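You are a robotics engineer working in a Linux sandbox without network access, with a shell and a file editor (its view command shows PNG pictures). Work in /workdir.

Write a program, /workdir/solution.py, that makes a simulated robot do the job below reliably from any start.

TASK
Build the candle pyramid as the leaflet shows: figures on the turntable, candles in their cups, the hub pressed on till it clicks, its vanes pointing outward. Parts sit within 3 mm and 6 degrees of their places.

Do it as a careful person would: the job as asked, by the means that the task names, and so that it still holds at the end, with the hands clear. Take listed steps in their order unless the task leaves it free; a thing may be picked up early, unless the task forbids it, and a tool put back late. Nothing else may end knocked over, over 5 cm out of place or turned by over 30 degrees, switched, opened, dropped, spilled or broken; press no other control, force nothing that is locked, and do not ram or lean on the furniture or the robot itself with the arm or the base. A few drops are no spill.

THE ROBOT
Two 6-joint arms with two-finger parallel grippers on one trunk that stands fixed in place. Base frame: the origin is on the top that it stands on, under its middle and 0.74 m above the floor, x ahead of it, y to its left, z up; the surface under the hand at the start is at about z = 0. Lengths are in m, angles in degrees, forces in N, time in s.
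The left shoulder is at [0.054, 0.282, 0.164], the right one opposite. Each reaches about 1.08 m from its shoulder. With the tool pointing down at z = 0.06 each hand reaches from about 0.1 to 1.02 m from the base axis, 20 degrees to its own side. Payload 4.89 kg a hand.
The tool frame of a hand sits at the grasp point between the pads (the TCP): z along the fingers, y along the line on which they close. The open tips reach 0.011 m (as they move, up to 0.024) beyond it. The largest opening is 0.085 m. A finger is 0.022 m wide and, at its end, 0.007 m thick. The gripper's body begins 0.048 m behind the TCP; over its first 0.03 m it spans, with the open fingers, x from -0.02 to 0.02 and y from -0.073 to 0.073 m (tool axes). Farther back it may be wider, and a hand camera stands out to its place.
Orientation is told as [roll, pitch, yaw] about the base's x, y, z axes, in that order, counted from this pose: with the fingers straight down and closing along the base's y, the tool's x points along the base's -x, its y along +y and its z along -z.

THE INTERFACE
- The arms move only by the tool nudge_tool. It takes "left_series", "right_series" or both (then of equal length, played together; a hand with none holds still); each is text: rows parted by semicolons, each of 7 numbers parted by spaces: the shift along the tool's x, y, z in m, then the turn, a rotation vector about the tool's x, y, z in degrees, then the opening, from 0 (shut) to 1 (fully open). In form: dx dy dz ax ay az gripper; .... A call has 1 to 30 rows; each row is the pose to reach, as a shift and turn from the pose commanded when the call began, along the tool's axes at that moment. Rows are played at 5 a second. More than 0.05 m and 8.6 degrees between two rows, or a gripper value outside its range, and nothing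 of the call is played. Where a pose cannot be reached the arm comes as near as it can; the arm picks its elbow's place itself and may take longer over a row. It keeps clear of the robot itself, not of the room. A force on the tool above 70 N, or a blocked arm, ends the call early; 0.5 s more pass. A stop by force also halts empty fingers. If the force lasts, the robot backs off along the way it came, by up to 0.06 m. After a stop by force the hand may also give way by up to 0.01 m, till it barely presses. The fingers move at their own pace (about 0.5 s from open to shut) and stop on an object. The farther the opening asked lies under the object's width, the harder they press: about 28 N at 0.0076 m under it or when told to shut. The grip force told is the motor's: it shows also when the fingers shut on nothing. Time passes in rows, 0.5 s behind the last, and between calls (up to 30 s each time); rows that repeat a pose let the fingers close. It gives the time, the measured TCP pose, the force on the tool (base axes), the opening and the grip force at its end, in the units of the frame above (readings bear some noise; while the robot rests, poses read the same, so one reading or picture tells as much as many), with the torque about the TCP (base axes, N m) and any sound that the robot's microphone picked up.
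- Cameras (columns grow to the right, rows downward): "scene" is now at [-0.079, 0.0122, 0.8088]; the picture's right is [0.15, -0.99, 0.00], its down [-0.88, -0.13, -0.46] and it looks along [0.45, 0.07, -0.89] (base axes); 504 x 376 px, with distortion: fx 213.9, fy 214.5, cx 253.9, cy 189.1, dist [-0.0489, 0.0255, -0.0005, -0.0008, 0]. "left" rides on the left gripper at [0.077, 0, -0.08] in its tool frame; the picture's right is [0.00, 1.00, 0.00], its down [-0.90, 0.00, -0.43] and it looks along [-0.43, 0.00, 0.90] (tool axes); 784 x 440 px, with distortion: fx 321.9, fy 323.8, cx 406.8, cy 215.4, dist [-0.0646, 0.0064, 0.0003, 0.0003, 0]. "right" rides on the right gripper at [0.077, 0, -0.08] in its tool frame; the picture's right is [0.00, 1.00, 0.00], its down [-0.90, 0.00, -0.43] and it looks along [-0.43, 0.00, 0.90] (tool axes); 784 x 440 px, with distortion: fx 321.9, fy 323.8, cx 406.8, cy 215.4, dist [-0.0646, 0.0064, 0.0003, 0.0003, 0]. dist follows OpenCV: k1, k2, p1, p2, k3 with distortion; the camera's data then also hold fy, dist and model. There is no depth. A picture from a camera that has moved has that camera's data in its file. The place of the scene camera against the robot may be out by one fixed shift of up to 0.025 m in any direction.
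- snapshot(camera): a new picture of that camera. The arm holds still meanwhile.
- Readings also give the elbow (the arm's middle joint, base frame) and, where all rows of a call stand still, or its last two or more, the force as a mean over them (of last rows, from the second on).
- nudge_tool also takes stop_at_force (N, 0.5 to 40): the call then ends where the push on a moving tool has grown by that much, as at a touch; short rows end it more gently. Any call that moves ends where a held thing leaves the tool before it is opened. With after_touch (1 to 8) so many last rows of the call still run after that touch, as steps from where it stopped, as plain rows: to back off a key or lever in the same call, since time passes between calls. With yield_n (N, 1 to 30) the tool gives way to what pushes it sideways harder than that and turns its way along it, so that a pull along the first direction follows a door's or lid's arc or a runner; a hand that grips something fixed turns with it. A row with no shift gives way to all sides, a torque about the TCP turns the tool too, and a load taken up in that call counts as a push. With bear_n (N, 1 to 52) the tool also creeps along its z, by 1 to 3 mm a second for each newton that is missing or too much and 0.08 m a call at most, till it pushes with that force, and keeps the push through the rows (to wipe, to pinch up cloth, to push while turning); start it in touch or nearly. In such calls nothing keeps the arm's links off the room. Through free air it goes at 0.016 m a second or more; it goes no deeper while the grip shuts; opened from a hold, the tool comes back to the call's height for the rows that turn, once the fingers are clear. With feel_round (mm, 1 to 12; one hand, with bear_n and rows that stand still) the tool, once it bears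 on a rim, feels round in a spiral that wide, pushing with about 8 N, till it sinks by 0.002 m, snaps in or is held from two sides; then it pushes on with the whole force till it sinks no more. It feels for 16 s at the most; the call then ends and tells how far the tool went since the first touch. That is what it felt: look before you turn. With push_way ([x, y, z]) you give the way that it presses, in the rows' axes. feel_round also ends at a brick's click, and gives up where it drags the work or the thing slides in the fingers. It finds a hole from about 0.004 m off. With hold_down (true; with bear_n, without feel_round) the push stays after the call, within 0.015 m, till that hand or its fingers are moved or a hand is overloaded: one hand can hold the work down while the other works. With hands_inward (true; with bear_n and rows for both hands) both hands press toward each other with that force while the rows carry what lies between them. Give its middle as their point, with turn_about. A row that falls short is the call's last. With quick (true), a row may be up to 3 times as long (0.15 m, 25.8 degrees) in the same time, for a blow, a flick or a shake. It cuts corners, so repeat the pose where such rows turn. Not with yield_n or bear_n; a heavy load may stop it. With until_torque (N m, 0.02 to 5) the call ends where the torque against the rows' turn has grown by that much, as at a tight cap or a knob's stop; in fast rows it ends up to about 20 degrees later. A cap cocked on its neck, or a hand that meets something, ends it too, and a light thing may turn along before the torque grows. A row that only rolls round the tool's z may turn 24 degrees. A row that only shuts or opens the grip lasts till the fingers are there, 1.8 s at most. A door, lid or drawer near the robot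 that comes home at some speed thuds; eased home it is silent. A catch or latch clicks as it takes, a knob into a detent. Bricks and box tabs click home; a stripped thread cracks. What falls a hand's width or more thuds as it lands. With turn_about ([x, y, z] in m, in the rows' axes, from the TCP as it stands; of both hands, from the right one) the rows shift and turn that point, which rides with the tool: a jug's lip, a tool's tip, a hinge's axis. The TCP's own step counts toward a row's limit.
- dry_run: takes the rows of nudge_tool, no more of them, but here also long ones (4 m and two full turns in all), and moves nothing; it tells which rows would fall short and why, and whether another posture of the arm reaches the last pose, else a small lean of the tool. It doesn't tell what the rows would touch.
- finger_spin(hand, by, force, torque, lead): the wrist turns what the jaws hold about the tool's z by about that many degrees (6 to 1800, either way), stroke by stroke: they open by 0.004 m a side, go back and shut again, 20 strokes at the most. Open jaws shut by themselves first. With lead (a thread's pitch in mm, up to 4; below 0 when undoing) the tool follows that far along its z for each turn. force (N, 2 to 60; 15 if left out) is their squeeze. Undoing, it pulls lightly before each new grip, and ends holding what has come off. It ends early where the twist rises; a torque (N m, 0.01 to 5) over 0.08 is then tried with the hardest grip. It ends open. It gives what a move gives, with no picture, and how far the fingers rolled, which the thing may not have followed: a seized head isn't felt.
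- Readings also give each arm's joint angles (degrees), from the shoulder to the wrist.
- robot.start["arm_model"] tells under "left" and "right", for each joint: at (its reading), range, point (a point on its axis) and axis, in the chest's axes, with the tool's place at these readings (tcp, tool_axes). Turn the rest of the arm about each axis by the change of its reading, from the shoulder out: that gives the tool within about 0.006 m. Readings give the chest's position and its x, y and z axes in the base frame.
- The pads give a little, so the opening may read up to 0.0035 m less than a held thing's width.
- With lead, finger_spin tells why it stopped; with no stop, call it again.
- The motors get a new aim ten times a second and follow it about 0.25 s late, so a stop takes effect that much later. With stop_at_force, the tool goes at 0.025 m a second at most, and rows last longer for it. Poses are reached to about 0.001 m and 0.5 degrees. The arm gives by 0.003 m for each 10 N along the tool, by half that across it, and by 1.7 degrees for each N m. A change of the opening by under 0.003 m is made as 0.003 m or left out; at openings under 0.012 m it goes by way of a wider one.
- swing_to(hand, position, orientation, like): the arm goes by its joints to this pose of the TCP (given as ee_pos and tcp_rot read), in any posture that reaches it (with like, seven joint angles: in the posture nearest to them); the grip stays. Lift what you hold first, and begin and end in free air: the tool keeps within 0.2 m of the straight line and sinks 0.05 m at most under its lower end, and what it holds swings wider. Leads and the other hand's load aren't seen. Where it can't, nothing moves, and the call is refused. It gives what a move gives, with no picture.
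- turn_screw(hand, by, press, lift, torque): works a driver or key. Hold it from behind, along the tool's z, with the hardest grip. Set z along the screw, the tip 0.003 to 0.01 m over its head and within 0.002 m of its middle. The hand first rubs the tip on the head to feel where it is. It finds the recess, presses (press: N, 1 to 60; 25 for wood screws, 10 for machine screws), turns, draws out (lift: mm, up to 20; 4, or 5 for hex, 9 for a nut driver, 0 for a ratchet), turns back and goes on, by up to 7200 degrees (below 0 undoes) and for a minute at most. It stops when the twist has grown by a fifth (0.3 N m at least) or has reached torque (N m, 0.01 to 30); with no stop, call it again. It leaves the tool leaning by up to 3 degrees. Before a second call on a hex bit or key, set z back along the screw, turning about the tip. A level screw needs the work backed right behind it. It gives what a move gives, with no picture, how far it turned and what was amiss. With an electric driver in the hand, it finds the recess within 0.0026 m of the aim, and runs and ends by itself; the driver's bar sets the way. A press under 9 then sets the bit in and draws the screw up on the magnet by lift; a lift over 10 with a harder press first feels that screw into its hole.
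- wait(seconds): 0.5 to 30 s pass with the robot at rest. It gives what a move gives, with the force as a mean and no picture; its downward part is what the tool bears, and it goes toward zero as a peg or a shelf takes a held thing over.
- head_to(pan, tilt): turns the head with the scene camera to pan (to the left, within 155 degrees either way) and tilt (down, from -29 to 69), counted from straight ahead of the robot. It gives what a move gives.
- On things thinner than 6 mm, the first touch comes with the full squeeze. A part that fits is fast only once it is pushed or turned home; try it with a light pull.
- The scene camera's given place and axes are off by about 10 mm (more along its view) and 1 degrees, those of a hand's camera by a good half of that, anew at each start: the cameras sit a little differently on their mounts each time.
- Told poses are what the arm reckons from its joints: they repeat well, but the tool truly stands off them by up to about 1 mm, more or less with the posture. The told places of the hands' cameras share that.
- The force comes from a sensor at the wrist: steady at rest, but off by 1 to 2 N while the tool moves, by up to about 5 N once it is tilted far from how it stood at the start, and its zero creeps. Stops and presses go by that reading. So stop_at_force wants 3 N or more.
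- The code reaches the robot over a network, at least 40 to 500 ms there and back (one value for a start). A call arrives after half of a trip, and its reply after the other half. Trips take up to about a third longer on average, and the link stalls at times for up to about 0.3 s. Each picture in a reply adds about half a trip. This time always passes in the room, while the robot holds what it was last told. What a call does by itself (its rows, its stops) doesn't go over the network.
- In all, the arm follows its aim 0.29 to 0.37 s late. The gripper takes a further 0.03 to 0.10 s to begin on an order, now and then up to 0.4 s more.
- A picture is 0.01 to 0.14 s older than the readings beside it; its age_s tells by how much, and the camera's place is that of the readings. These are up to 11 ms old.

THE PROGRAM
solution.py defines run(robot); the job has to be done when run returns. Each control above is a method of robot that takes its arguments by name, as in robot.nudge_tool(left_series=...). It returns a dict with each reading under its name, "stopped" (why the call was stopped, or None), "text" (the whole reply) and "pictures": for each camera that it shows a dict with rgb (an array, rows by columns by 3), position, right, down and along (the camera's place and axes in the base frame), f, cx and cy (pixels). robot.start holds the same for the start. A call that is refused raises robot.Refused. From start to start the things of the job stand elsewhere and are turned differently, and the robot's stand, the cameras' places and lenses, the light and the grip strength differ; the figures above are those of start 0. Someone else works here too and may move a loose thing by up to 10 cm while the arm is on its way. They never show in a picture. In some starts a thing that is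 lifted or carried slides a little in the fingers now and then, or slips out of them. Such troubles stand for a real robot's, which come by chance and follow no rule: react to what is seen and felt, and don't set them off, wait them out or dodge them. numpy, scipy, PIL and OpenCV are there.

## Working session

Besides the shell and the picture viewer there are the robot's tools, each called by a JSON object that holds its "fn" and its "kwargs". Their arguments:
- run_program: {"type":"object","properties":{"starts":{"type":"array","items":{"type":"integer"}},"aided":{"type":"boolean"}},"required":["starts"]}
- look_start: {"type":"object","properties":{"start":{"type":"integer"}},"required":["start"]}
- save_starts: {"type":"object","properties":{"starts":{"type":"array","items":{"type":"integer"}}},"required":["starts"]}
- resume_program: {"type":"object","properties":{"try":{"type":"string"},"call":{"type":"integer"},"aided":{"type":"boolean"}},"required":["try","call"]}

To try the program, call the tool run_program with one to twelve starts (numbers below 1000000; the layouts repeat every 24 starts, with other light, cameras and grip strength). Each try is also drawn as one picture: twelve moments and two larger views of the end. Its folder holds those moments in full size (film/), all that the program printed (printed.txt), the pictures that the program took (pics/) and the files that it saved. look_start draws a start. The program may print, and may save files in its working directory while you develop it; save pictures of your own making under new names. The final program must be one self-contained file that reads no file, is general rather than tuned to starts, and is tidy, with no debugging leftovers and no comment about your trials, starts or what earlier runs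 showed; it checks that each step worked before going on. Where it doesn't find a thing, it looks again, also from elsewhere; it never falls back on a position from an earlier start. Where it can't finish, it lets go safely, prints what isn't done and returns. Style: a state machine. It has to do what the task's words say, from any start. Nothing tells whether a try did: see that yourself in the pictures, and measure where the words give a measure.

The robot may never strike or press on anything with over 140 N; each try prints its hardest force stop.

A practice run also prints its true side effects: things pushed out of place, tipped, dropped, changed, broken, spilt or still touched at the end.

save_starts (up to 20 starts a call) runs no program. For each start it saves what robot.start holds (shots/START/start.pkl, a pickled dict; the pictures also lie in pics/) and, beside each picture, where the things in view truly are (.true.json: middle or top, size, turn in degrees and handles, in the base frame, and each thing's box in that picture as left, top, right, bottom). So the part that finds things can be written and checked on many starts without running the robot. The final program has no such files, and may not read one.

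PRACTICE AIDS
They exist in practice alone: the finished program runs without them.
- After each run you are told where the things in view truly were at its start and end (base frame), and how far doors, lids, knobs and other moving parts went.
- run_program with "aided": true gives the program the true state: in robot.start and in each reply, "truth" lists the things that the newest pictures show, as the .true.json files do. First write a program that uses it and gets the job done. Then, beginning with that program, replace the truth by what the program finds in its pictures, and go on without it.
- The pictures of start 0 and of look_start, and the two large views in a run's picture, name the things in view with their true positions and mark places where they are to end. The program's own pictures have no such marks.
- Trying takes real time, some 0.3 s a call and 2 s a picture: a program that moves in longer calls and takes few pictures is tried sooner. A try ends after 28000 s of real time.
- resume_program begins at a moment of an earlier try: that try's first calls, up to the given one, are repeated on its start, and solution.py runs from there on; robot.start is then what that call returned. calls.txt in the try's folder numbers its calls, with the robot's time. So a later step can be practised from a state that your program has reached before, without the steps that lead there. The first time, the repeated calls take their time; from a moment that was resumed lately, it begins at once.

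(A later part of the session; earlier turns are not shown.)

```bash
cd /workdir && ls && wc -l src/* && cat build.sh dev.sh harness.py lg.sh && cat src/a_geometry.py src/b_shapes.py
```

```text
__pycache__
build.sh
cal0.npy
cal0.py
dev.sh
devlib.py
dv.py
harness.py
kin.py
lg.sh
lib.py
mont.py
pics
plan_test.py
pm.py
runs
shapefit.py
shots
solution.py
src
start0
t.py
t2.py
t3.py
t4.py
t5.py
t6.py
v
vis0.py
  115 src/a_geometry.py
  195 src/b_shapes.py
  381 src/c_vision.py
   89 src/d_kinematics.py
   89 src/e_arm.py
  109 src/f_room.py
  150 src/g_cell.py
  101 src/h_steps.py
  214 src/j_job.py
 1443 total
#!/bin/bash
cd /workdir
cat src/[a-z]_*.py > ${1:-lib.py}
#!/bin/bash
# dev.sh [resume-pickle] [stop-expression]
cd /workdir; ./build.sh; ./build.sh solution.py
R=None; [ -n "$1" ] && R="'/workdir/$1'"
cat >> solution.py <<F


def run(robot):
    import sys; sys.path.insert(0,'/workdir')
    import harness; harness.drive(robot,globals(),$R,lambda job:${2:-False})
F
"""dev wrapper: logs, pickles shots and the job's state"""
import pickle,io,time,glob,os,sys,traceback,json
import numpy as np
np.set_printoptions(suppress=True)
def pp(T):
    return f"[{T[0,3]*1e3:.1f} {T[1,3]*1e3:.1f} {T[2,3]*1e3:.1f}] yaw {np.degrees(np.arctan2(T[1,0],T[0,0])):.1f} tilt {np.degrees(np.arccos(np.clip(abs(T[2,2]),0,1))):.1f}"
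def kinds(G): return {v.name:v for v in G.values() if isinstance(v,G['Kind'])}
def dumps(obj,G):
    K=kinds(G); HK={id(k):(w,i) for w in range(86) for i,k in enumerate(G['hand_kinds'](w))}
    class P(pickle.Pickler):
        def persistent_id(s,o):
            if isinstance(o,G['Kind']): return ('hand',)+HK[id(o)] if id(o) in HK else ('kind',o.name)
            if isinstance(o,Proxy): return ('robot',)
            if isinstance(o,G['State']): return ('state',o.name)
            if isinstance(o,type) and G.get(o.__name__) is o and o.__module__==G['Kind'].__module__: return ('class',o.__name__)
    b=io.BytesIO(); P(b).dump(obj); return b.getvalue()
def load(f,G,robot=None):
    K=kinds(G)
    class U(pickle.Unpickler):
        def persistent_load(s,p):
            return {'hand':lambda:G['hand_kinds'](p[1])[p[2]],'kind':lambda:K[p[1]],'robot':lambda:robot,'state':lambda:G['State'][p[1]],'class':lambda:G[p[1]]}[p[0]]()
    return U(open(f,'rb')).load()
class Proxy:
    def __init__(s,r,log): s.r=r; s.start=r.start; s.Refused=r.Refused; s.n=0; s.log=log; s.truth=None
    def __getattr__(s,name):
        def call(**kw):
            t=time.time(); r=getattr(s.r,name)(**kw); s.n+=1; s.last=r
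            if name=='nudge_tool':
                side='left' if 'left_series' in kw else 'right'
                extra={k:v for k,v in r.items() if not k.startswith(('left_','right_','chest','head','left j','right j','stopped in')) and k not in('t','text','stopped','pictures','truth')}
                s.log(f"    #{s.n} {side[0]} {kw[side+'_series'].count(';')+1}r",{k:v for k,v in kw.items() if 'series' not in k} or '',f"t{r['t']}",r[side+'_ee_pos'],'F',r[side+'_contact_force'],'w',r[side+'_grip_width'],(r['stopped'] or '')[:110],extra or '',f'({time.time()-t:.1f}s)')
            if name=='dry_run' and 'short' in r['text']: s.log(f'    #{s.n} dry',r['text'][:200])
            return r
        return call
def drive(robot,G,resume=None,stop=None):
    f=open('log.txt','w'); t0=time.time()
    def log(*a): print(*a,file=f,flush=True)
    P=Proxy(robot,log); G['print']=lambda *a:(log('PRINT',*a),print(*a)); G['_log']=log
    if resume: job=load(resume,G,P); P.n=int(os.path.basename(resume).split('_')[1])
    else: job=G['Job'](P)
    os.makedirs('d',exist_ok=True)
    look=G['Cell'].look
    def look2(cell,arm):
        aim=arm.aim; s=look(cell,arm); s.n=P.n
        open(f'shot_{P.n:04d}.pkl','wb').write(dumps(dict(picture=P.last['pictures'][arm.side],mount=arm.mount,table=arm.table,hands=s.hands,job=job,side=arm.side,truth=P.last.get('truth')),G))
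        log(f'    #{P.n} look {arm.side[0]}',pp(arm.pose),'off aim',np.round((arm.pose-aim)[:3,3]*1e3,1)); return s
    G['Cell'].look=look2
    agree=G['agreement']
    def agree2(thing,shots,others):
        a=agree(thing,shots,others); who=[sys._getframe(i).f_code.co_name for i in (1,2,3)]
        if not {'search','calibrate','best_agreeing','find_spin'}&set(who): log(f'      agree {thing.kind.name} {a:.2f}',pp(thing.pose))
        return a
    G['agreement']=agree2
    measure=G['Job'].measure
    def measure2(job,*a,**k):
        old=job.part.local; seat=measure(job,*a,**k); d=G['difference'](seat,job.part.pose); h=G['difference'](old,job.part.local)
        log('      off seat',np.round(d[:3]*1e3,2),np.round(np.degrees(d[3:]),1),'change',np.round(h[:3]*1e3,1),np.round(np.degrees(h[3:]),1)); return seat
    G['Job'].measure=measure2
    for arm in job.cell.arms: arm.reply={k:v for k,v in arm.reply.items() if k not in('pictures','arm_model')}
    try:
        while job.state.name!='DONE':
            open(f'job_{P.n:04d}_{job.state.name}.pkl','wb').write(dumps(job,G))
            log(f'{job.state.name} #{P.n} {job.step.kind.name if job.step else ""} real {time.time()-t0:.0f} cpu {time.process_time():.0f}')
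            if stop and stop(job): break
            job.advance()
    except Exception:
        log(traceback.format_exc()); print(traceback.format_exc()[-900:])
    print('done',sum(bool(s.part) for s in job.steps),'calls',P.n,f'real {time.time()-t0:.0f} cpu {time.process_time():.0f}')
#!/bin/bash
# lg.sh run from to  : compact log between call numbers
awk -v a=$2 -v b=$3 'match($0,/#[0-9]+/){n=substr($0,RSTART+1,RLENGTH-1)+0} n>=a&&n<=b' runs/$1*/log.txt | grep -v "${4:-look [lr]\|agree base}" | sed "s/{'stop_at_force': \([0-9]*\)}/f\1/; s/stopped in row \([0-9]*\) ([a-z]* hand): the force on the tool changed[^{]*/FSTOP \1 /; s/([0-9.]*s)//; s/^ *//" | cut -c1-200
"""Builds the candle pyramid in the order of its leaflet.

The hand cameras are calibrated on the base's sockets. Parts are found by fitting
their outlines to the pictures. One hand carries a part while the other watches it
from the side; the part is lined up in both views, lowered by touch and checked.
Lengths are in metres unless a table says millimetres; poses are 4 x 4 matrices.
"""
import copy
import enum
import functools
import itertools

import cv2
import numpy as np
from scipy.spatial import ConvexHull
from scipy.spatial.transform import Rotation

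MM = 0.001
UP = np.array([0.0, 0.0, 1.0])


# ---------------------------------------------------------------- poses

def shift(x=0.0, y=0.0, z=0.0):
    pose = np.eye(4)
    pose[:3, 3] = x, y, z
    return pose


def turn(axis, degrees):
    pose = np.eye(4)
    i, j = {"x": (1, 2), "y": (2, 0), "z": (0, 1)}[axis]
    c, s = np.cos(np.radians(degrees)), np.sin(np.radians(degrees))
    pose[i, i], pose[i, j], pose[j, i], pose[j, j] = c, -s, s, c
    return pose


def inverse(pose):
    return np.linalg.inv(pose)


def apply(pose, points):
    """Points (n, 3) carried by one pose or by a stack of poses."""
    return points @ np.swapaxes(pose[..., :3, :3], -1, -2) + pose[..., None, :3, 3]


def point(pose, local):
    return pose[:3, :3] @ local + pose[:3, 3]


def length(vectors):
    return np.sqrt(np.einsum("...i,...i", vectors, vectors))


def unit(vectors):
    return vectors / (length(vectors)[..., None] + 1e-12)


def motion(step, pivot):
    """The motion(s) that turn about a pivot by step[3:] (radians) and shift by step[:3]."""
    step = np.asarray(step, float)
    rotation = Rotation.from_rotvec(step[..., 3:]).as_matrix()
    result = np.zeros(step.shape[:-1] + (4, 4))
    result[..., :3, :3] = rotation
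    result[..., :3, 3] = step[..., :3] + pivot - rotation @ pivot
    result[..., 3, 3] = 1.0
    return result


def difference(start, end, local=np.zeros(3)):
    """The step that takes a point of one pose, and its axes, to the other pose."""
    rotation = Rotation.from_matrix(end[:3, :3] @ start[:3, :3].T).as_rotvec()
    return np.r_[point(end, local) - point(start, local), rotation]


def line(start, end, shares):
    """Poses at these shares of the straight way between two poses."""
    return motion(np.outer(shares, difference(start, end)), start[:3, 3]) @ start


def angle_between(a, b):
    return np.degrees(np.arccos(np.clip(np.sum(unit(a) * unit(b), -1), -1.0, 1.0)))


def heading(pose):
    return np.degrees(np.arctan2(pose[1, 0], pose[0, 0]))


def aligned(pose, goal):
    """The goal's place and z axis, reached from a pose by the least turn."""
    axis = unit(np.cross(pose[:3, 2], goal[:3, 2]))
    swing = axis * np.radians(angle_between(pose[:3, 2], goal[:3, 2]))
    return motion(np.r_[goal[:3, 3] - pose[:3, 3], swing], pose[:3, 3]) @ pose


def spread(reach, step):
    count = int(round(reach / step))
    return np.arange(-count, count + 1) * step


TOOL_DOWN = np.diag([-1.0, 1.0, -1.0, 1.0])
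CAMERA_IN_TOOL = shift(0.077, 0.0, -0.08) @ turn("y", -25.5) @ turn("z", 90)


def tool_pose(place, yaw=0.0, pitch=0.0):
    return shift(*place) @ turn("z", yaw) @ turn("y", pitch) @ TOOL_DOWN


def viewing_pose(target, distance, yaw, pitch):
    """The tool pose whose camera has the target in its middle."""
    pose = tool_pose(target, yaw, pitch)
    pose[:3, 3] -= pose[:3, :3] @ point(CAMERA_IN_TOOL, UP * distance)
    return pose



# ---------------------------------------------------------------- shapes of the parts

def thinned(points, spacing):
    """The first of the points in each cell of a grid."""
    cells = np.floor(points[:, :3] / spacing) @ [1.0, 1e4, 1e8]
    return points[np.unique(cells, return_index=True)[1]]


class Solid:
    """A convex piece of one colour, given by its corners in millimetres."""

    def __init__(self, colour, corners):
        hull = ConvexHull(np.array(corners, float) * MM)
        self.colour = colour
        self.corners = hull.points[hull.vertices]
        self.planes = np.unique(hull.equations.round(6), axis=0)
        self.low, self.high = self.corners.min(0), self.corners.max(0)
        self.middle = (self.low + self.high) / 2
        self.area, self.faces = hull.area, hull.points[hull.simplices]

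    def skin(self):
        """Points all over the surface."""
        spacing = np.clip(np.sqrt(self.area) / 14, 0.005, 0.018)
        count = int(length(self.high - self.low) / spacing) + 2
        shares = np.array([(i, j, count - i - j) for i in range(count + 1) for j in range(count + 1 - i)]) / count
        return thinned(np.r_[self.corners, (shares @ self.faces).reshape(-1, 3)], spacing)

    def distance(self, points):
        result = length(np.maximum(np.abs(points - self.middle) - (self.high - self.low) / 2, 0.0))
        if len(self.planes) > 6:
            near = result < 0.03
            result[near] = np.maximum(result[near], (points[near] @ self.planes[:, :3].T + self.planes[:, 3]).max(1))
        return result

    def crossing(self, origins, rays):
        """How far along each ray it enters the solid; infinite where it misses."""
        depth = origins @ self.planes[:, :3].T + self.planes[:, 3] + 0.15 * MM
        rate = rays @ self.planes[:, :3].T + 1e-12
        enter = np.where(rate < 0, -depth / rate, 0.0).max(1)
        leave = np.where(rate > 0, -depth / rate, np.inf).min(1)
        return np.where((0 < enter) & (enter < leave), enter, np.inf)


def circle(radius, z, x=0.0, y=0.0):
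    count = int(np.clip(2 * radius, 16, 64))
    angles = np.arange(count) * 2 * np.pi / count
    radius *= 1 + (np.pi / count) ** 2 / 4
    return np.c_[x + radius * np.cos(angles), y + radius * np.sin(angles), np.full(count, z)]


def lathe(colour, profile, x=0.0, y=0.0):
    """A turned solid from (height, radius) pairs."""
    return Solid(colour, np.concatenate([circle(radius, z, x, y) for z, radius in profile]))


def drum(colour, radius, low, high, x=0.0, y=0.0):
    return lathe(colour, [(low, radius), (high, radius)], x, y)


def ball(colour, radius, centre, low, high):
    angles = np.linspace(*np.arcsin((np.array([low, high]) - centre) / radius), 8)
    return lathe(colour, zip(centre + radius * np.sin(angles), radius * np.cos(angles)))


def brick(colour, *ranges):
    return Solid(colour, list(itertools.product(*ranges)))


class Kind:
    """What a thing looks like. Its first solid is the one that is looked for first.

    rims are edges on its flat faces, anticlockwise as seen from outside. turns tells in how many
    ways it looks the same about its z axis (0: round). stands are the ways in which it is laid
    out and lies those in which it may come to rest after a fall: (roll, pitch, millimetres up).
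    """

    def __init__(self, name, count, solids, rims=(), turns=0, stands=((0, 0, 0),), lies=(), convincing=0.58):
        self.name, self.count, self.solids, self.turns, self.convincing = name, count, solids, turns, convincing
        self.rims = [np.array(rim) * MM for rim in rims]
        self.corners = np.concatenate([solid.corners for solid in solids])
        self.middle = (self.corners.min(0) + self.corners.max(0)) / 2
        self.radius = length(self.corners - self.middle).max()
        self.stands, self.lies = ([self._resting(*way) for way in ways] for ways in (stands, lies))

    def skin(self):
        return np.concatenate([solid.skin() for solid in self.solids])

    def _resting(self, roll, pitch, height):
        pose = turn("y", pitch) @ turn("x", roll)
        return shift(z=height * MM - apply(pose, self.corners)[:, 2].min()) @ pose


CUPS = [(x, y) for x in (55.15, -55.15) for y in (55.15, -55.15)]
SOCKETS = [(72.0, 0.0), (-72.0, 0.0)]
PEGS = [(0.0, -33.0), (0.0, 33.0)]
VANE_HOLE = np.array([[3.6, 3.6, 0], [-3.6, 3.6, 0], [-3.6, -3.6, 0], [3.6, -3.6, 0]]) + [17.5, 0, 24]
BLADE = np.array([[x, side * y, z] for x, y in ((32, 7.6), (91, 19.3), (98, 16.1), (101.7, 9.9))
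                  for side in (-1, 1) for z in (-1, 1)])

BASE = Kind("base", 1,
            [lathe("walnut", [(0, 96), (12, 96), (16, 92)]), drum("brass", 10.1, 16, 34)]
            + [drum("brass", 10.6, 16, 29, *at) for at in CUPS]
            + [drum("wood", 11.1, 16, 32, *at) for at in SOCKETS],
            [circle(radius, 34) for radius in (10.1, 2.8)]
            + [circle(radius, 29, *at) for at in CUPS for radius in (10.6, 6.9)]
            + [circle(radius, 32, *at) for at in SOCKETS for radius in (11.1, 4.8)], turns=2)
TURNTABLE = Kind("turntable", 1,
                 [drum("white", 51.7, 21.5, 27.5), lathe("wood", [(27.5, 6.9), (111, 6.9), (117, 3)]),
                  lathe("steel", [(0, 2), (2, 3), (21.5, 3)]), lathe("steel", [(117, 3), (195, 3), (200, 1.2)])]
                 + [lathe("wood", [(27.5, 2.4), (36.5, 2.4), (38, 1.4)], *at) for at in PEGS],
                 turns=2, stands=[(0, 0, 8), (0, 0, 0), (0, 23.4, 0)], lies=[(0, 106.5, 0)])
SNOWMAN = Kind("snowman", 1,
               [lathe("black", [(35.5, 5.9), (45, 6.45)]), drum("black", 9.4, 34, 35.5), drum("red", 8.75, 18.6, 22),
                ball("snow", 12.5, 9.1, 0, 21), ball("snow", 9.05, 27, 22, 34.5)], lies=[(0, 98, 0)], convincing=0.5)
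FIR = Kind("fir", 1,
           [lathe("green", [(13, 14.3), (15.1, 14.3), (27, 6.7)]), lathe("green", [(27, 11.4), (29, 11.4), (40, 4.9)]),
            lathe("green", [(40, 8.4), (42, 8.4), (56, 0.8)]), drum("wood", 8.9, 0, 13)],
           lies=[(0, 102, 0), (0, 70, 0)])
POST = Kind("post", 2,
            [lathe("wood", [(42, 7), (85, 8), (128, 7)]), drum("wood", 7.9, 16, 30), drum("wood", 7.9, 141, 158),
             lathe("wood", [(30, 7), (36, 8.1), (42, 7)]), lathe("wood", [(128, 7), (134.5, 8.1), (141, 7)]),
             lathe("wood", [(0.3, 4), (1.8, 4.8), (16, 4.8)]), lathe("wood", [(158, 5), (168.2, 5), (170.3, 3.7)])],
            stands=[(0, 0, 8)], lies=[(0, 90, 0)])
CROSSBAR = Kind("crossbar", 1,
                [brick("walnut", (-72, 72), (-9, 9), (0, 12))] + [drum("walnut", 12.7, 0, 12, x) for x in (-72, 0, 72)],
                [circle(radius, 12, x) for x, radius in ((-72, 5.1), (0, 3.3), (72, 5.1))],
                turns=2, lies=[(90, 0, 0)])
CANDLE = Kind("candle", 4, [lathe("red", [(0, 5.3), (2.5, 6.8), (66, 6.8), (72, 2)])],
              stands=[(0, 0, 8)], lies=[(0, 90, 0)])
HUB = Kind("hub", 1, [drum("red", 25.5, 8, 24), drum("red", 8, 0, 8)],
           [apply(turn("z", 60 * k), VANE_HOLE) for k in range(6)], turns=6, lies=[(0, 90, 0), (0, 180, 0)])
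VANE = Kind("vane", 6,
            [Solid("wood", apply(turn("x", 31.4), BLADE) + [0, 0, 18]), brick("wood", (-4, 42), (-4, 4), (12, 24)),
             brick("wood", (-3.3, 3.3), (-3.3, 3.3), (0, 12))],
            turns=1, stands=[(-3.5, 16, 0)])
BLOCK = Kind("block", 1, [brick("wood", (-40, 40), (-40, 40), (0, 26))], turns=4, convincing=0.5)
LONG_RACK = Kind("long rack", 1, [brick("wood", (-139, 139), (-26, 26), (0, 24))], turns=2, convincing=0.42)
VANE_RACK = Kind("vane rack", 2, [brick("wood", (-83, 83), (-30, 30), (0, 20))], turns=2, convincing=0.5)
LEAFLET = Kind("leaflet", 1, [Solid("white", [(x, y, z) for x, z in ((0, 0), (4, 0), (150, 262), (147, 264))
                                              for y in (-211, 211)])], turns=1, convincing=0.3)
PROP = Kind("leaflet's prop", 1, [Solid("white", [(x, y, z) for x, z in ((0, 0), (195, 0), (115, 200))
                                                  for y in (-211, 211)])])
PALM = Kind("palm", 2, [brick("black", (back, front), (-y, y), (low, high)) for back, front, y, low, high in (
    (-20, 20, 70, -80, -48), (-34, 34, 44, -100, -78), (-55, -30, 18, -125, -82),
    (62, 102, 20, -120, -78), (30, 80, 20, -130, -96))] + [drum("black", 41, -260, -100)])


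def finger_tip(width):
    """How far the finger tips stand beyond the grasp point at an opening, both in millimetres."""
    return np.sqrt(57.15 ** 2 - (width / 2 - 5) ** 2) - 33


@functools.lru_cache(None)
def hand_kinds(width):
    """The pads, the finger links and the palm in the tool frame, opened by whole millimetres."""
    half, tip = width / 2, finger_tip(width)
    pads = [(11, half, half + 7.5, tip - 5, tip), (11, half, half + 14, tip - 37, tip - 5)]
    links = [(17, half + 1, half + 32, tip - 54, tip - 37), (19.5, min(half + 3, 12), min(half + 52, 73), -80, tip - 54)]
    return [Kind("fingers", 2, [brick("black", (-x, x), (side * near, side * far), (low, high))
                                for x, near, far, low, high in bricks for side in (-1, 1)])
            for bricks in (pads, links)] + [PALM]


class Thing:
    """Something of a known kind at a pose. It moves with its host: the part or the arm that carries it."""

    def __init__(self, kind, pose):
        self.kind, self.local, self.host = kind, pose, None

    @property
    def pose(self):
        return self.host.pose @ self.local if self.host else self.local

    @pose.setter
    def pose(self, pose):
        self.local = inverse(self.host.pose) @ pose if self.host else pose

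    def attach(self, host):
        self.host, self.pose = host, self.pose

    def rides_on(self, other):
        return self is other or isinstance(self.host, Thing) and self.host.rides_on(other)

    @property
    def middle(self):
        return point(self.pose, self.kind.middle)

    @property
    def frame(self):
        """The axes in which its doubt is told."""
        return shift(*self.pose[:3, 3])
```

```bash
cd /workdir && cat src/c_vision.py
```

```text
# ---------------------------------------------------------------- vision

# Log red/green, log blue/green and log brightness against the table's: middles and spreads.
COLOURS = {
    "table": ((0.0, 0.0, -0.2), (0.05, 0.06, 0.9)),
    "white": ((0.09, 0.08, 0.0), (0.07, 0.08, 0.9)),
    "snow": ((0.08, 0.07, -0.5), (0.08, 0.09, 1.4)),
    "steel": ((0.07, 0.05, -0.3), (0.1, 0.12, 1.2)),
    "black": ((0.07, 0.1, -1.6), (0.12, 0.12, 0.9)),
    "wood": ((0.3, -0.22, -0.35), (0.14, 0.16, 1.0)),
    "walnut": ((0.31, -0.11, -1.0), (0.14, 0.13, 0.8)),
    "brass": ((0.35, -0.8, -0.4), (0.3, 0.45, 1.5)),
    "red": ((1.0, 0.05, -1.2), (0.62, 0.25, 1.3)),
    "green": ((-0.31, -0.17, -1.0), (0.2, 0.17, 0.9)),
}


def tints(rgb):
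    logs = np.log(rgb + 6.0)
    return np.stack([logs[..., 0] - logs[..., 1], logs[..., 2] - logs[..., 1], logs[..., 1]], -1)


def table_tint(rgb):
    """The colour of the table, which fills the greenest part of a picture from above."""
    pixels = tints(rgb[rgb[..., 1] > 60].astype(np.float32))
    greenness = pixels[:, 0] + pixels[:, 1]
    return np.median(pixels[greenness < np.percentile(greenness, 40)], 0)


def camera_pose(picture):
    pose = shift(*picture["position"])
    left, _, right = np.linalg.svd(np.array([picture["right"], picture["down"], picture["along"]]).T)
    pose[:3, :3] = left @ right
    return pose


def sample(image, pixels):
    return cv2.remap(image, pixels.astype(np.float32), None, cv2.INTER_CUBIC, borderMode=cv2.BORDER_REPLICATE)


def convex_loop(flat):
    return cv2.convexHull(np.ascontiguousarray(flat, np.float32), clockwise=True, returnPoints=False).ravel()


def trace(loop, flat, spacing, most):
    """Points of a closed loop, evenly spaced in its flat picture, each with a second point just ahead."""
    ends = np.r_[0.0, np.cumsum(length(np.roll(flat, -1, 0) - flat))]
    count = int(np.clip(ends[-1] / spacing, 6, most))
    places = np.interp((np.arange(count) + 0.5) / count * ends[-1], ends, np.arange(len(ends)))
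    index = np.minimum(places.astype(int), len(loop) - 1)
    sides = (np.roll(loop, -1, 0) - loop)[index]
    points = loop[index] + (places - index)[:, None] * sides
    return np.stack([points, points + 1e-4 * unit(sides)], 1)


class Shot:
    """One picture of a hand camera, and the hands as they stood when it was taken."""

    def __init__(self, picture, mount, table, hands):
        self.told = camera_pose(picture)
        self.pose = self.told @ mount
        self.hands = hands
        self.focal, self.centre = np.array([picture["f"], picture["fy"]]), np.array([picture["cx"], picture["cy"]])
        self.distortion = np.array(picture["dist"], float)
        smooth = cv2.GaussianBlur(picture["rgb"].astype(np.float32), (0, 0), 0.7)
        self.image = 2.0 * smooth - smooth.mean(2, keepdims=True)
        self.size = np.array(smooth.shape[1::-1])
        colours = tints(smooth) - table
        self.likeness = {name: 1 / (1 + length((colours - np.float32(middle)) / np.float32(width)) ** 4)
                         for name, (middle, width) in COLOURS.items()}
        dark = (self.likeness["black"] > 0.4).astype(np.uint8)
        self.open_view = np.pad(1 - cv2.dilate(cv2.erode(dark, np.ones((23, 23))), np.ones((31, 31)))[1:-1, 1:-1], 1)

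    @property
    def frame(self):
        return self.pose

    def local(self, points):
        return (points - self.pose[:3, 3]) @ self.pose[:3, :3]

    def project(self, points):
        local = self.local(points)
        depth = np.maximum(local[..., 2], 0.002)
        x, y = local[..., 0] / depth, local[..., 1] / depth
        k1, k2, p1, p2, k3 = self.distortion
        r = x * x + y * y
        gain = 1 + r * (k1 + r * (k2 + r * k3)) + 2 * (p1 * y + p2 * x)
        return np.stack([x * gain + p2 * r, y * gain + p1 * r], -1) * self.focal + self.centre

    def shows(self, pixels):
        return ((pixels > 3) & (pixels < self.size - 4)).all(-1)

    def glance(self, colour, points):
        """How like a colour the picture is at these points, and whether it shows them."""
        u, v = np.moveaxis(np.rint(self.project(points).clip(0, self.size - 1)).astype(int), -1, 0)
        return self.likeness[colour][v, u], self.open_view[v, u]

    def without(self, things):
        """The same picture with the colours of known things toned down."""
        result = copy.copy(self)
        result.likeness = {colour: like.copy() for colour, like in self.likeness.items()}
        for thing in things:
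            for loop, colour in self.loops(thing):
                corners = np.rint(self.project(apply(thing.pose, loop)).clip(-5000, 5000)).astype(np.int32)
                cv2.fillPoly(result.likeness[colour], [corners], 0.35)
        return result

    def loops(self, thing, rims=()):
        """The outlines of a thing's solids and the rims that face the camera, with their colours."""
        eye = point(inverse(thing.pose), self.pose[:3, 3])
        for solid in thing.kind.solids:
            local = self.local(apply(thing.pose, solid.corners))
            if local[:, 2].min() > 0.02:
                yield solid.corners[convex_loop(local[:, :2] / local[:, 2:])], solid.colour
        for rim in rims:
            if unit(np.cross(rim[1] - rim[0], rim[2] - rim[1])) @ unit(eye - rim[0]) > 0.2:
                yield rim, ""


def hidden(eyes, points, things):
    """Which points cannot be seen from an eye because of these things."""
    result = np.zeros(len(points), bool)
    rays = points - eyes
    for thing in things:
        share = np.clip(np.sum((thing.middle - eyes) * rays, -1) / np.sum(rays * rays, -1), 0.0, 1.0)
        near = ~result & (length(eyes + share[:, None] * rays - thing.middle) < thing.kind.radius)
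        if near.any():
            origins, local = apply(inverse(thing.pose), (points - rays)[near]), rays[near] @ thing.pose[:3, :3]
            result[near] = np.min([solid.crossing(origins, local) for solid in thing.kind.solids], 0) < 1
    return result


class Edges:
    """The edges that one picture shows along the outline of a thing."""

    def __init__(self, shot, thing, others, reach):
        self.shot, self.thing = shot, thing
        self.points, self.normals, colours = self._outline(others, thing.kind.rims if reach < 3 else ())
        self.found, self.weights, self.agreement = np.zeros((0, 2)), np.zeros(0), np.zeros(0)
        if len(self.points):
            self._search(colours, reach)

    def _outline(self, others, rims):
        shot, pose = self.shot, self.thing.pose
        traces = [(trace(loop, shot.project(apply(pose, loop)).clip(-500, 1300), 2.5, 160), colour)
                  for loop, colour in shot.loops(self.thing, rims)]
        pairs = np.concatenate([pairs for pairs, _ in traces] + [np.zeros((0, 2, 3))])
        colours = np.array([colour for pairs, colour in traces for _ in pairs], str)
        points, pixels = pairs[:, 0], shot.project(apply(pose, pairs))
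        eye = point(inverse(pose), shot.pose[:3, 3])
        keep = shot.shows(pixels[:, 0])
        for solid in self.thing.kind.solids:
            keep &= solid.crossing(eye, points - eye) > np.where(colours == solid.colour, 9.0, 1.0)
        blockers = [other for other in list(others) + shot.hands if other is not self.thing]
        keep[keep] = ~hidden(shot.pose[:3, 3], apply(pose, points[keep]), blockers)
        normals = unit(pixels[:, 1] - pixels[:, 0]) @ np.array([[0.0, 1.0], [-1.0, 0.0]])
        return points[keep], normals[keep], colours[keep]

    def _search(self, colours, reach):
        pixels = self.shot.project(apply(self.thing.pose, self.points))
        steps = spread(reach + 2, 0.5)
        lines = pixels[:, None] + steps[:, None] * self.normals[:, None]
        slope = length(np.gradient(sample(self.shot.image, lines), 0.5, axis=1))
        like = np.ones(slope.shape)
        for colour in set(colours) - {""}:
            like[colours == colour] = sample(self.shot.likeness[colour], lines[colours == colour])
        before, peak, after, inner, outer = slope[:, 3:-5], slope[:, 4:-4], slope[:, 5:-3], like[:, :-8], like[:, 8:]
        steps = steps[4:-4]
        strength = np.clip((peak - 3) / 12, 0, 1) * (peak >= before) * (peak >= after)
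        merit = strength * np.sqrt(peak) * (0.3 + inner) * (1.6 - outer) / (1 + (steps / reach) ** 2)
        best = np.arange(len(pixels)), merit.argmax(1)
        bend = np.minimum(before[best] - 2 * peak[best] + after[best], -1e-6)
        offsets = steps[best[1]] + np.clip(0.25 * (before[best] - after[best]) / bend, -0.5, 0.5)
        self.found = pixels + offsets[:, None] * self.normals
        self.weights = strength[best] * (0.3 + 0.7 * inner[best])
        self.agreement = np.minimum(2 * strength[best], 1) * np.minimum(2 * inner[best], 1) / (1 + (offsets / 1.2) ** 4)

    def equations(self, movers, tolerance):
        """Weighted rows and misses of the least-squares problem for small motions of the movers."""
        places = apply(self.thing.pose, self.points)
        pixels = self.shot.project(places + np.r_[np.zeros((1, 3)), 1e-5 * np.eye(3)][:, None])
        misses = np.sum((self.found - pixels[0]) * self.normals, 1)
        slopes = np.sum((pixels[1:] - pixels[0]) * self.normals, 2).T / 1e-5
        rows = np.zeros((len(places), len(movers), 6))
        for index, members in enumerate(movers):
            for member in members:
                sign = self.thing.rides_on(member) - (member is self.shot)
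                if sign:
                    axes, pivot = member.frame[:3, :3], member.frame[:3, 3]
                    rows[:, index] = sign * np.c_[slopes @ axes, np.cross(places - pivot, slopes) @ axes]
        weights = np.sqrt(np.abs(self.weights) / (1 + (misses / tolerance) ** 2))
        return rows.reshape(-1, 6 * len(movers)) * weights[:, None], misses * weights


def doubt(across, up, tilt, spin):
    """How far something may be from where it is believed to be: millimetres and degrees."""
    return np.r_[np.array([across, across, up]) * MM, np.radians([tilt, tilt, spin])]


RESTING = doubt(4, 0.2, 0.2, 5)
LOOSE = doubt(3, 3, 3, 3)


class Fit:
    """Moves things and cameras until the outlines lie on the edges in the pictures.

    freedoms are pairs of a list of things or shots that move as one, and their doubt.
    """

    def __init__(self, freedoms):
        self.movers = [members for members, _ in freedoms]
        self.doubts = np.concatenate([doubts for _, doubts in freedoms])
        self.moved = np.zeros(len(self.doubts))

    def solve(self, edges, tolerance):
        for _ in range(3):
            rows, misses = map(np.concatenate, zip(*(each.equations(self.movers, tolerance) for each in edges)))
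            rows *= self.doubts
            change = np.linalg.solve(rows.T @ rows + np.eye(len(self.doubts)), rows.T @ misses - self.moved)
            self.moved += change
            for members, step in zip(self.movers, (change * self.doubts).reshape(-1, 6)):
                for member in members:
                    member.pose = member.frame @ motion(step, np.zeros(3)) @ inverse(member.frame) @ member.pose

    def run(self, things, shots, others, reaches=(5, 3, 1.5)):
        for reach in reaches:
            edges = [Edges(shot, thing, others, reach) for shot in shots for thing in things]
            self.solve(edges, reach / 3)
        return edges


def agreement(thing, shots, others):
    """The share of a thing's visible outline that the pictures bear out."""
    scores = [score for shot in shots for score in Edges(shot, thing, others, 2).agreement]
    return sum(scores) / (len(scores) + 10)


def probes(kind, pose):
    """For each colour, points of a thing that show it (weights over 0) and points beside them that do not."""
    dice, table = np.random.default_rng(0), {}
    up = pose[2, :3]
    for solid in kind.solids:
        count = int(np.clip(np.sqrt(solid.area) / 0.006, 4, 16))
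        first, second = dice.choice(solid.corners, (2, count))
        inside = 0.2 * solid.middle + 0.8 * (first + dice.random((count, 1)) * (second - first))
        loop = solid.corners[convex_loop(apply(pose, solid.corners)[:, :2])]
        pairs = trace(loop, apply(pose, loop)[:, :2], 0.015, 16)
        beside = pairs[:, 0] + (0.005 + 0.03 * np.sqrt(solid.area)) * unit(np.cross(up, pairs[:, 1] - pairs[:, 0]))
        for other in kind.solids:
            if other.colour == solid.colour:
                beside = beside[np.isinf(other.crossing(beside + up, -up[None]))]
        for points, sign in ((inside, 1.0), (beside, -0.7)):
            table.setdefault(solid.colour, []).extend(np.r_[at, sign * count / len(points)] for at in points)
    return {colour: np.array(rows) for colour, rows in table.items()}


def resemblance(kind, poses, shots):
    """How well the colours in the pictures go with a thing at each of these poses, from -1 to 1."""
    total, seen = np.zeros(len(poses)), np.zeros(len(poses))
    for colour, rows in probes(kind, poses[0]).items():
        points, weights = apply(poses, rows[:, :3]), rows[:, 3]
        seen += 0.5 * np.abs(weights).sum()
        for shot in shots:
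            like, shown = shot.glance(colour, points)
            total += ((2 * like - 1) * shown) @ weights
            seen += shown @ np.abs(weights)
    return total / seen


def most_alike(thing, steps, pivot, shots):
    """Moves a thing by that one of the steps which suits the colours best."""
    poses = motion(np.r_[np.zeros((1, 6)), steps], pivot) @ thing.pose
    thing.pose = poses[resemblance(thing.kind, poses, shots).argmax()]


def level_steps(places, yaws):
    return np.array([[x, y, 0, 0, 0, np.radians(yaw)] for x, y in places for yaw in yaws]).reshape(-1, 6)


def guesses(kind, rest, shots, area, count):
    """The likeliest poses, by colour, of things that rest in this way within an area (low, high)."""
    key = kind.solids[0]
    middle = point(rest, key.middle)
    width = min(cv2.minAreaRect(apply(rest, key.corners)[:, :2].astype(np.float32))[1])
    step = np.clip(width / 5, 0.003, 0.012)
    grid = np.stack(np.meshgrid(*map(np.arange, *area, (step, step)), middle[2]), -1)[:, :, 0]
    like, shown = np.array([shot.glance(key.colour, grid) for shot in shots]).swapaxes(0, 1)
    evidence = cv2.blur((like * shown).sum(0) / (shown.sum(0) + 0.2), (int(0.5 * width / step) | 1,) * 2).ravel()
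    places = grid.reshape(-1, 3)[np.argsort(-evidence)[:min(1500, np.sum(evidence > 0.4))], :2] - middle[:2]
    upright = abs(rest[2, 2]) > 0.999
    period = 360 if not upright else 360 / kind.turns if kind.turns else 1
    swing = np.clip(np.degrees(1.5 * step / length((apply(rest, kind.corners) - middle)[:, :2]).max()), 6, 15)
    poses = motion(level_steps(places, np.arange(0, period, swing)), middle) @ rest
    scores = resemblance(kind, poses, shots) if len(poses) else np.zeros(1)
    for _ in range(count):
        if scores.max() < 0.15:
            return
        thing = Thing(kind, poses[scores.argmax()])
        scores[length(apply(poses, key.middle[None])[:, 0] - point(thing.pose, key.middle)) < max(width, 0.02)] = 0
        finer = level_steps(itertools.product(spread(step, step / 3), repeat=2), spread(swing, swing / 3))
        most_alike(thing, finer, point(thing.pose, key.middle), shots)
        yield thing


def best_agreeing(thing, poses, shots, others):
    """Puts a thing at that one of the poses which suits the edges best."""
    rest = [other for other in others if other is not thing]
    thing.pose = max(poses, key=lambda pose: agreement(Thing(thing.kind, pose), shots, rest))


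def find_spin(thing, shots, others):
    """Tells by the edges how a thing whose outline is round is turned about its own axis."""
    step = {BASE: 90, HUB: 6, TURNTABLE: 5}.get(thing.kind)
    if step:
        near = sorted((shot for shot in shots if shot.shows(shot.project(thing.middle))),
                      key=lambda shot: length(shot.local(thing.middle)))[:3]
        angles = sorted(spread(180 / thing.kind.turns, step)[1:], key=abs)
        best_agreeing(thing, [thing.pose @ turn("z", angle) for angle in angles], near, others)


def settle(thing, shots, others, doubts, reaches=(5, 3, 1.5)):
    """Fits one thing to the pictures, and tells how well it agrees with them."""
    Fit([([thing], doubts)]).run([thing], shots, others, reaches)
    return agreement(thing, shots, others)


def overlap(thing, other):
    middle = apply(inverse(other.pose) @ thing.pose, thing.kind.solids[0].middle[None])
    return other.kind.solids[0].distance(middle)[0] < 0.005


def search(kind, rests, shots, area, others, count):
    """Up to so many things of one kind that the pictures show in an area, besides the known ones."""
    found = []
    reaches = (20, 12, 6, 4, 3) if kind is LEAFLET else (6, 4, 3)
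    for toned_down, spare in ((True, 2), (False, 2), (True, 10)):
        fresh = [shot.without(others + found) for shot in shots] if toned_down else shots
        things = [thing for rest in rests for thing in guesses(kind, rest, fresh, area, kind.count + spare)]
        scores = [settle(thing, shots, others + found, RESTING, reaches) for thing in things]
        for index in np.argsort(scores)[::-1]:
            thing = things[index]
            if scores[index] > 0.6 * kind.convincing and not any(overlap(thing, other) for other in others + found):
                find_spin(thing, shots, others)
                if settle(thing, shots, others + found, RESTING, (2, 1.5)) > kind.convincing:
                    found.append(thing)
                if len(found) == count:
                    return found
    return found


def calibrate(views, area):
    """The base, and how each camera truly sits, from pictures of the base: a list for each camera."""
    edges = []
    for shot in sum(views, []):
        for base in guesses(BASE, shift(), [shot], area, 1):
            settle(base, [shot], [], doubt(10, 15, 1.5, 10), (6, 4, 3))
            find_spin(base, [shot], [])
            if settle(base, [shot], [], doubt(10, 15, 1.5, 10)) > 0.65:
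                edges.append(Edges(shot, base, [], 2))
    if any(sum(each.shot in shots for each in edges) < 3 for shots in views):
        return None
    base = Thing(BASE, edges[0].thing.pose)
    base.pose = aligned(base.pose, shift(*base.pose[:2, 3]))
    for each in edges:
        if each.thing.pose[:, 0] @ base.pose[:, 0] < 0:
            each.points = apply(turn("z", 180), each.points)
        each.thing = base
    fit = Fit([([base], doubt(30, 0.05, 0.01, 10))] + [(shots, doubt(10, 10, 1, 1)) for shots in views])
    fit.solve(edges, 30)
    fit.run([base], [each.shot for each in edges], [], (3, 2, 1.5))
    return base


def table_area(shots):
    """The nearest right and the farthest left corner of the table."""
    grid = np.stack(np.meshgrid(np.arange(-0.2, 1.1, 0.005), np.arange(-1.0, 1.0, 0.005), 0.0), -1)[:, :, 0]
    votes = sum(np.prod(shot.glance("table", grid), 0) > 0.5 for shot in shots)
    top = cv2.morphologyEx((votes > 0).astype(np.uint8), cv2.MORPH_OPEN, np.ones((7, 7)))
    return np.percentile(grid[top > 0, :2], (0.5, 99.5), axis=0)
```

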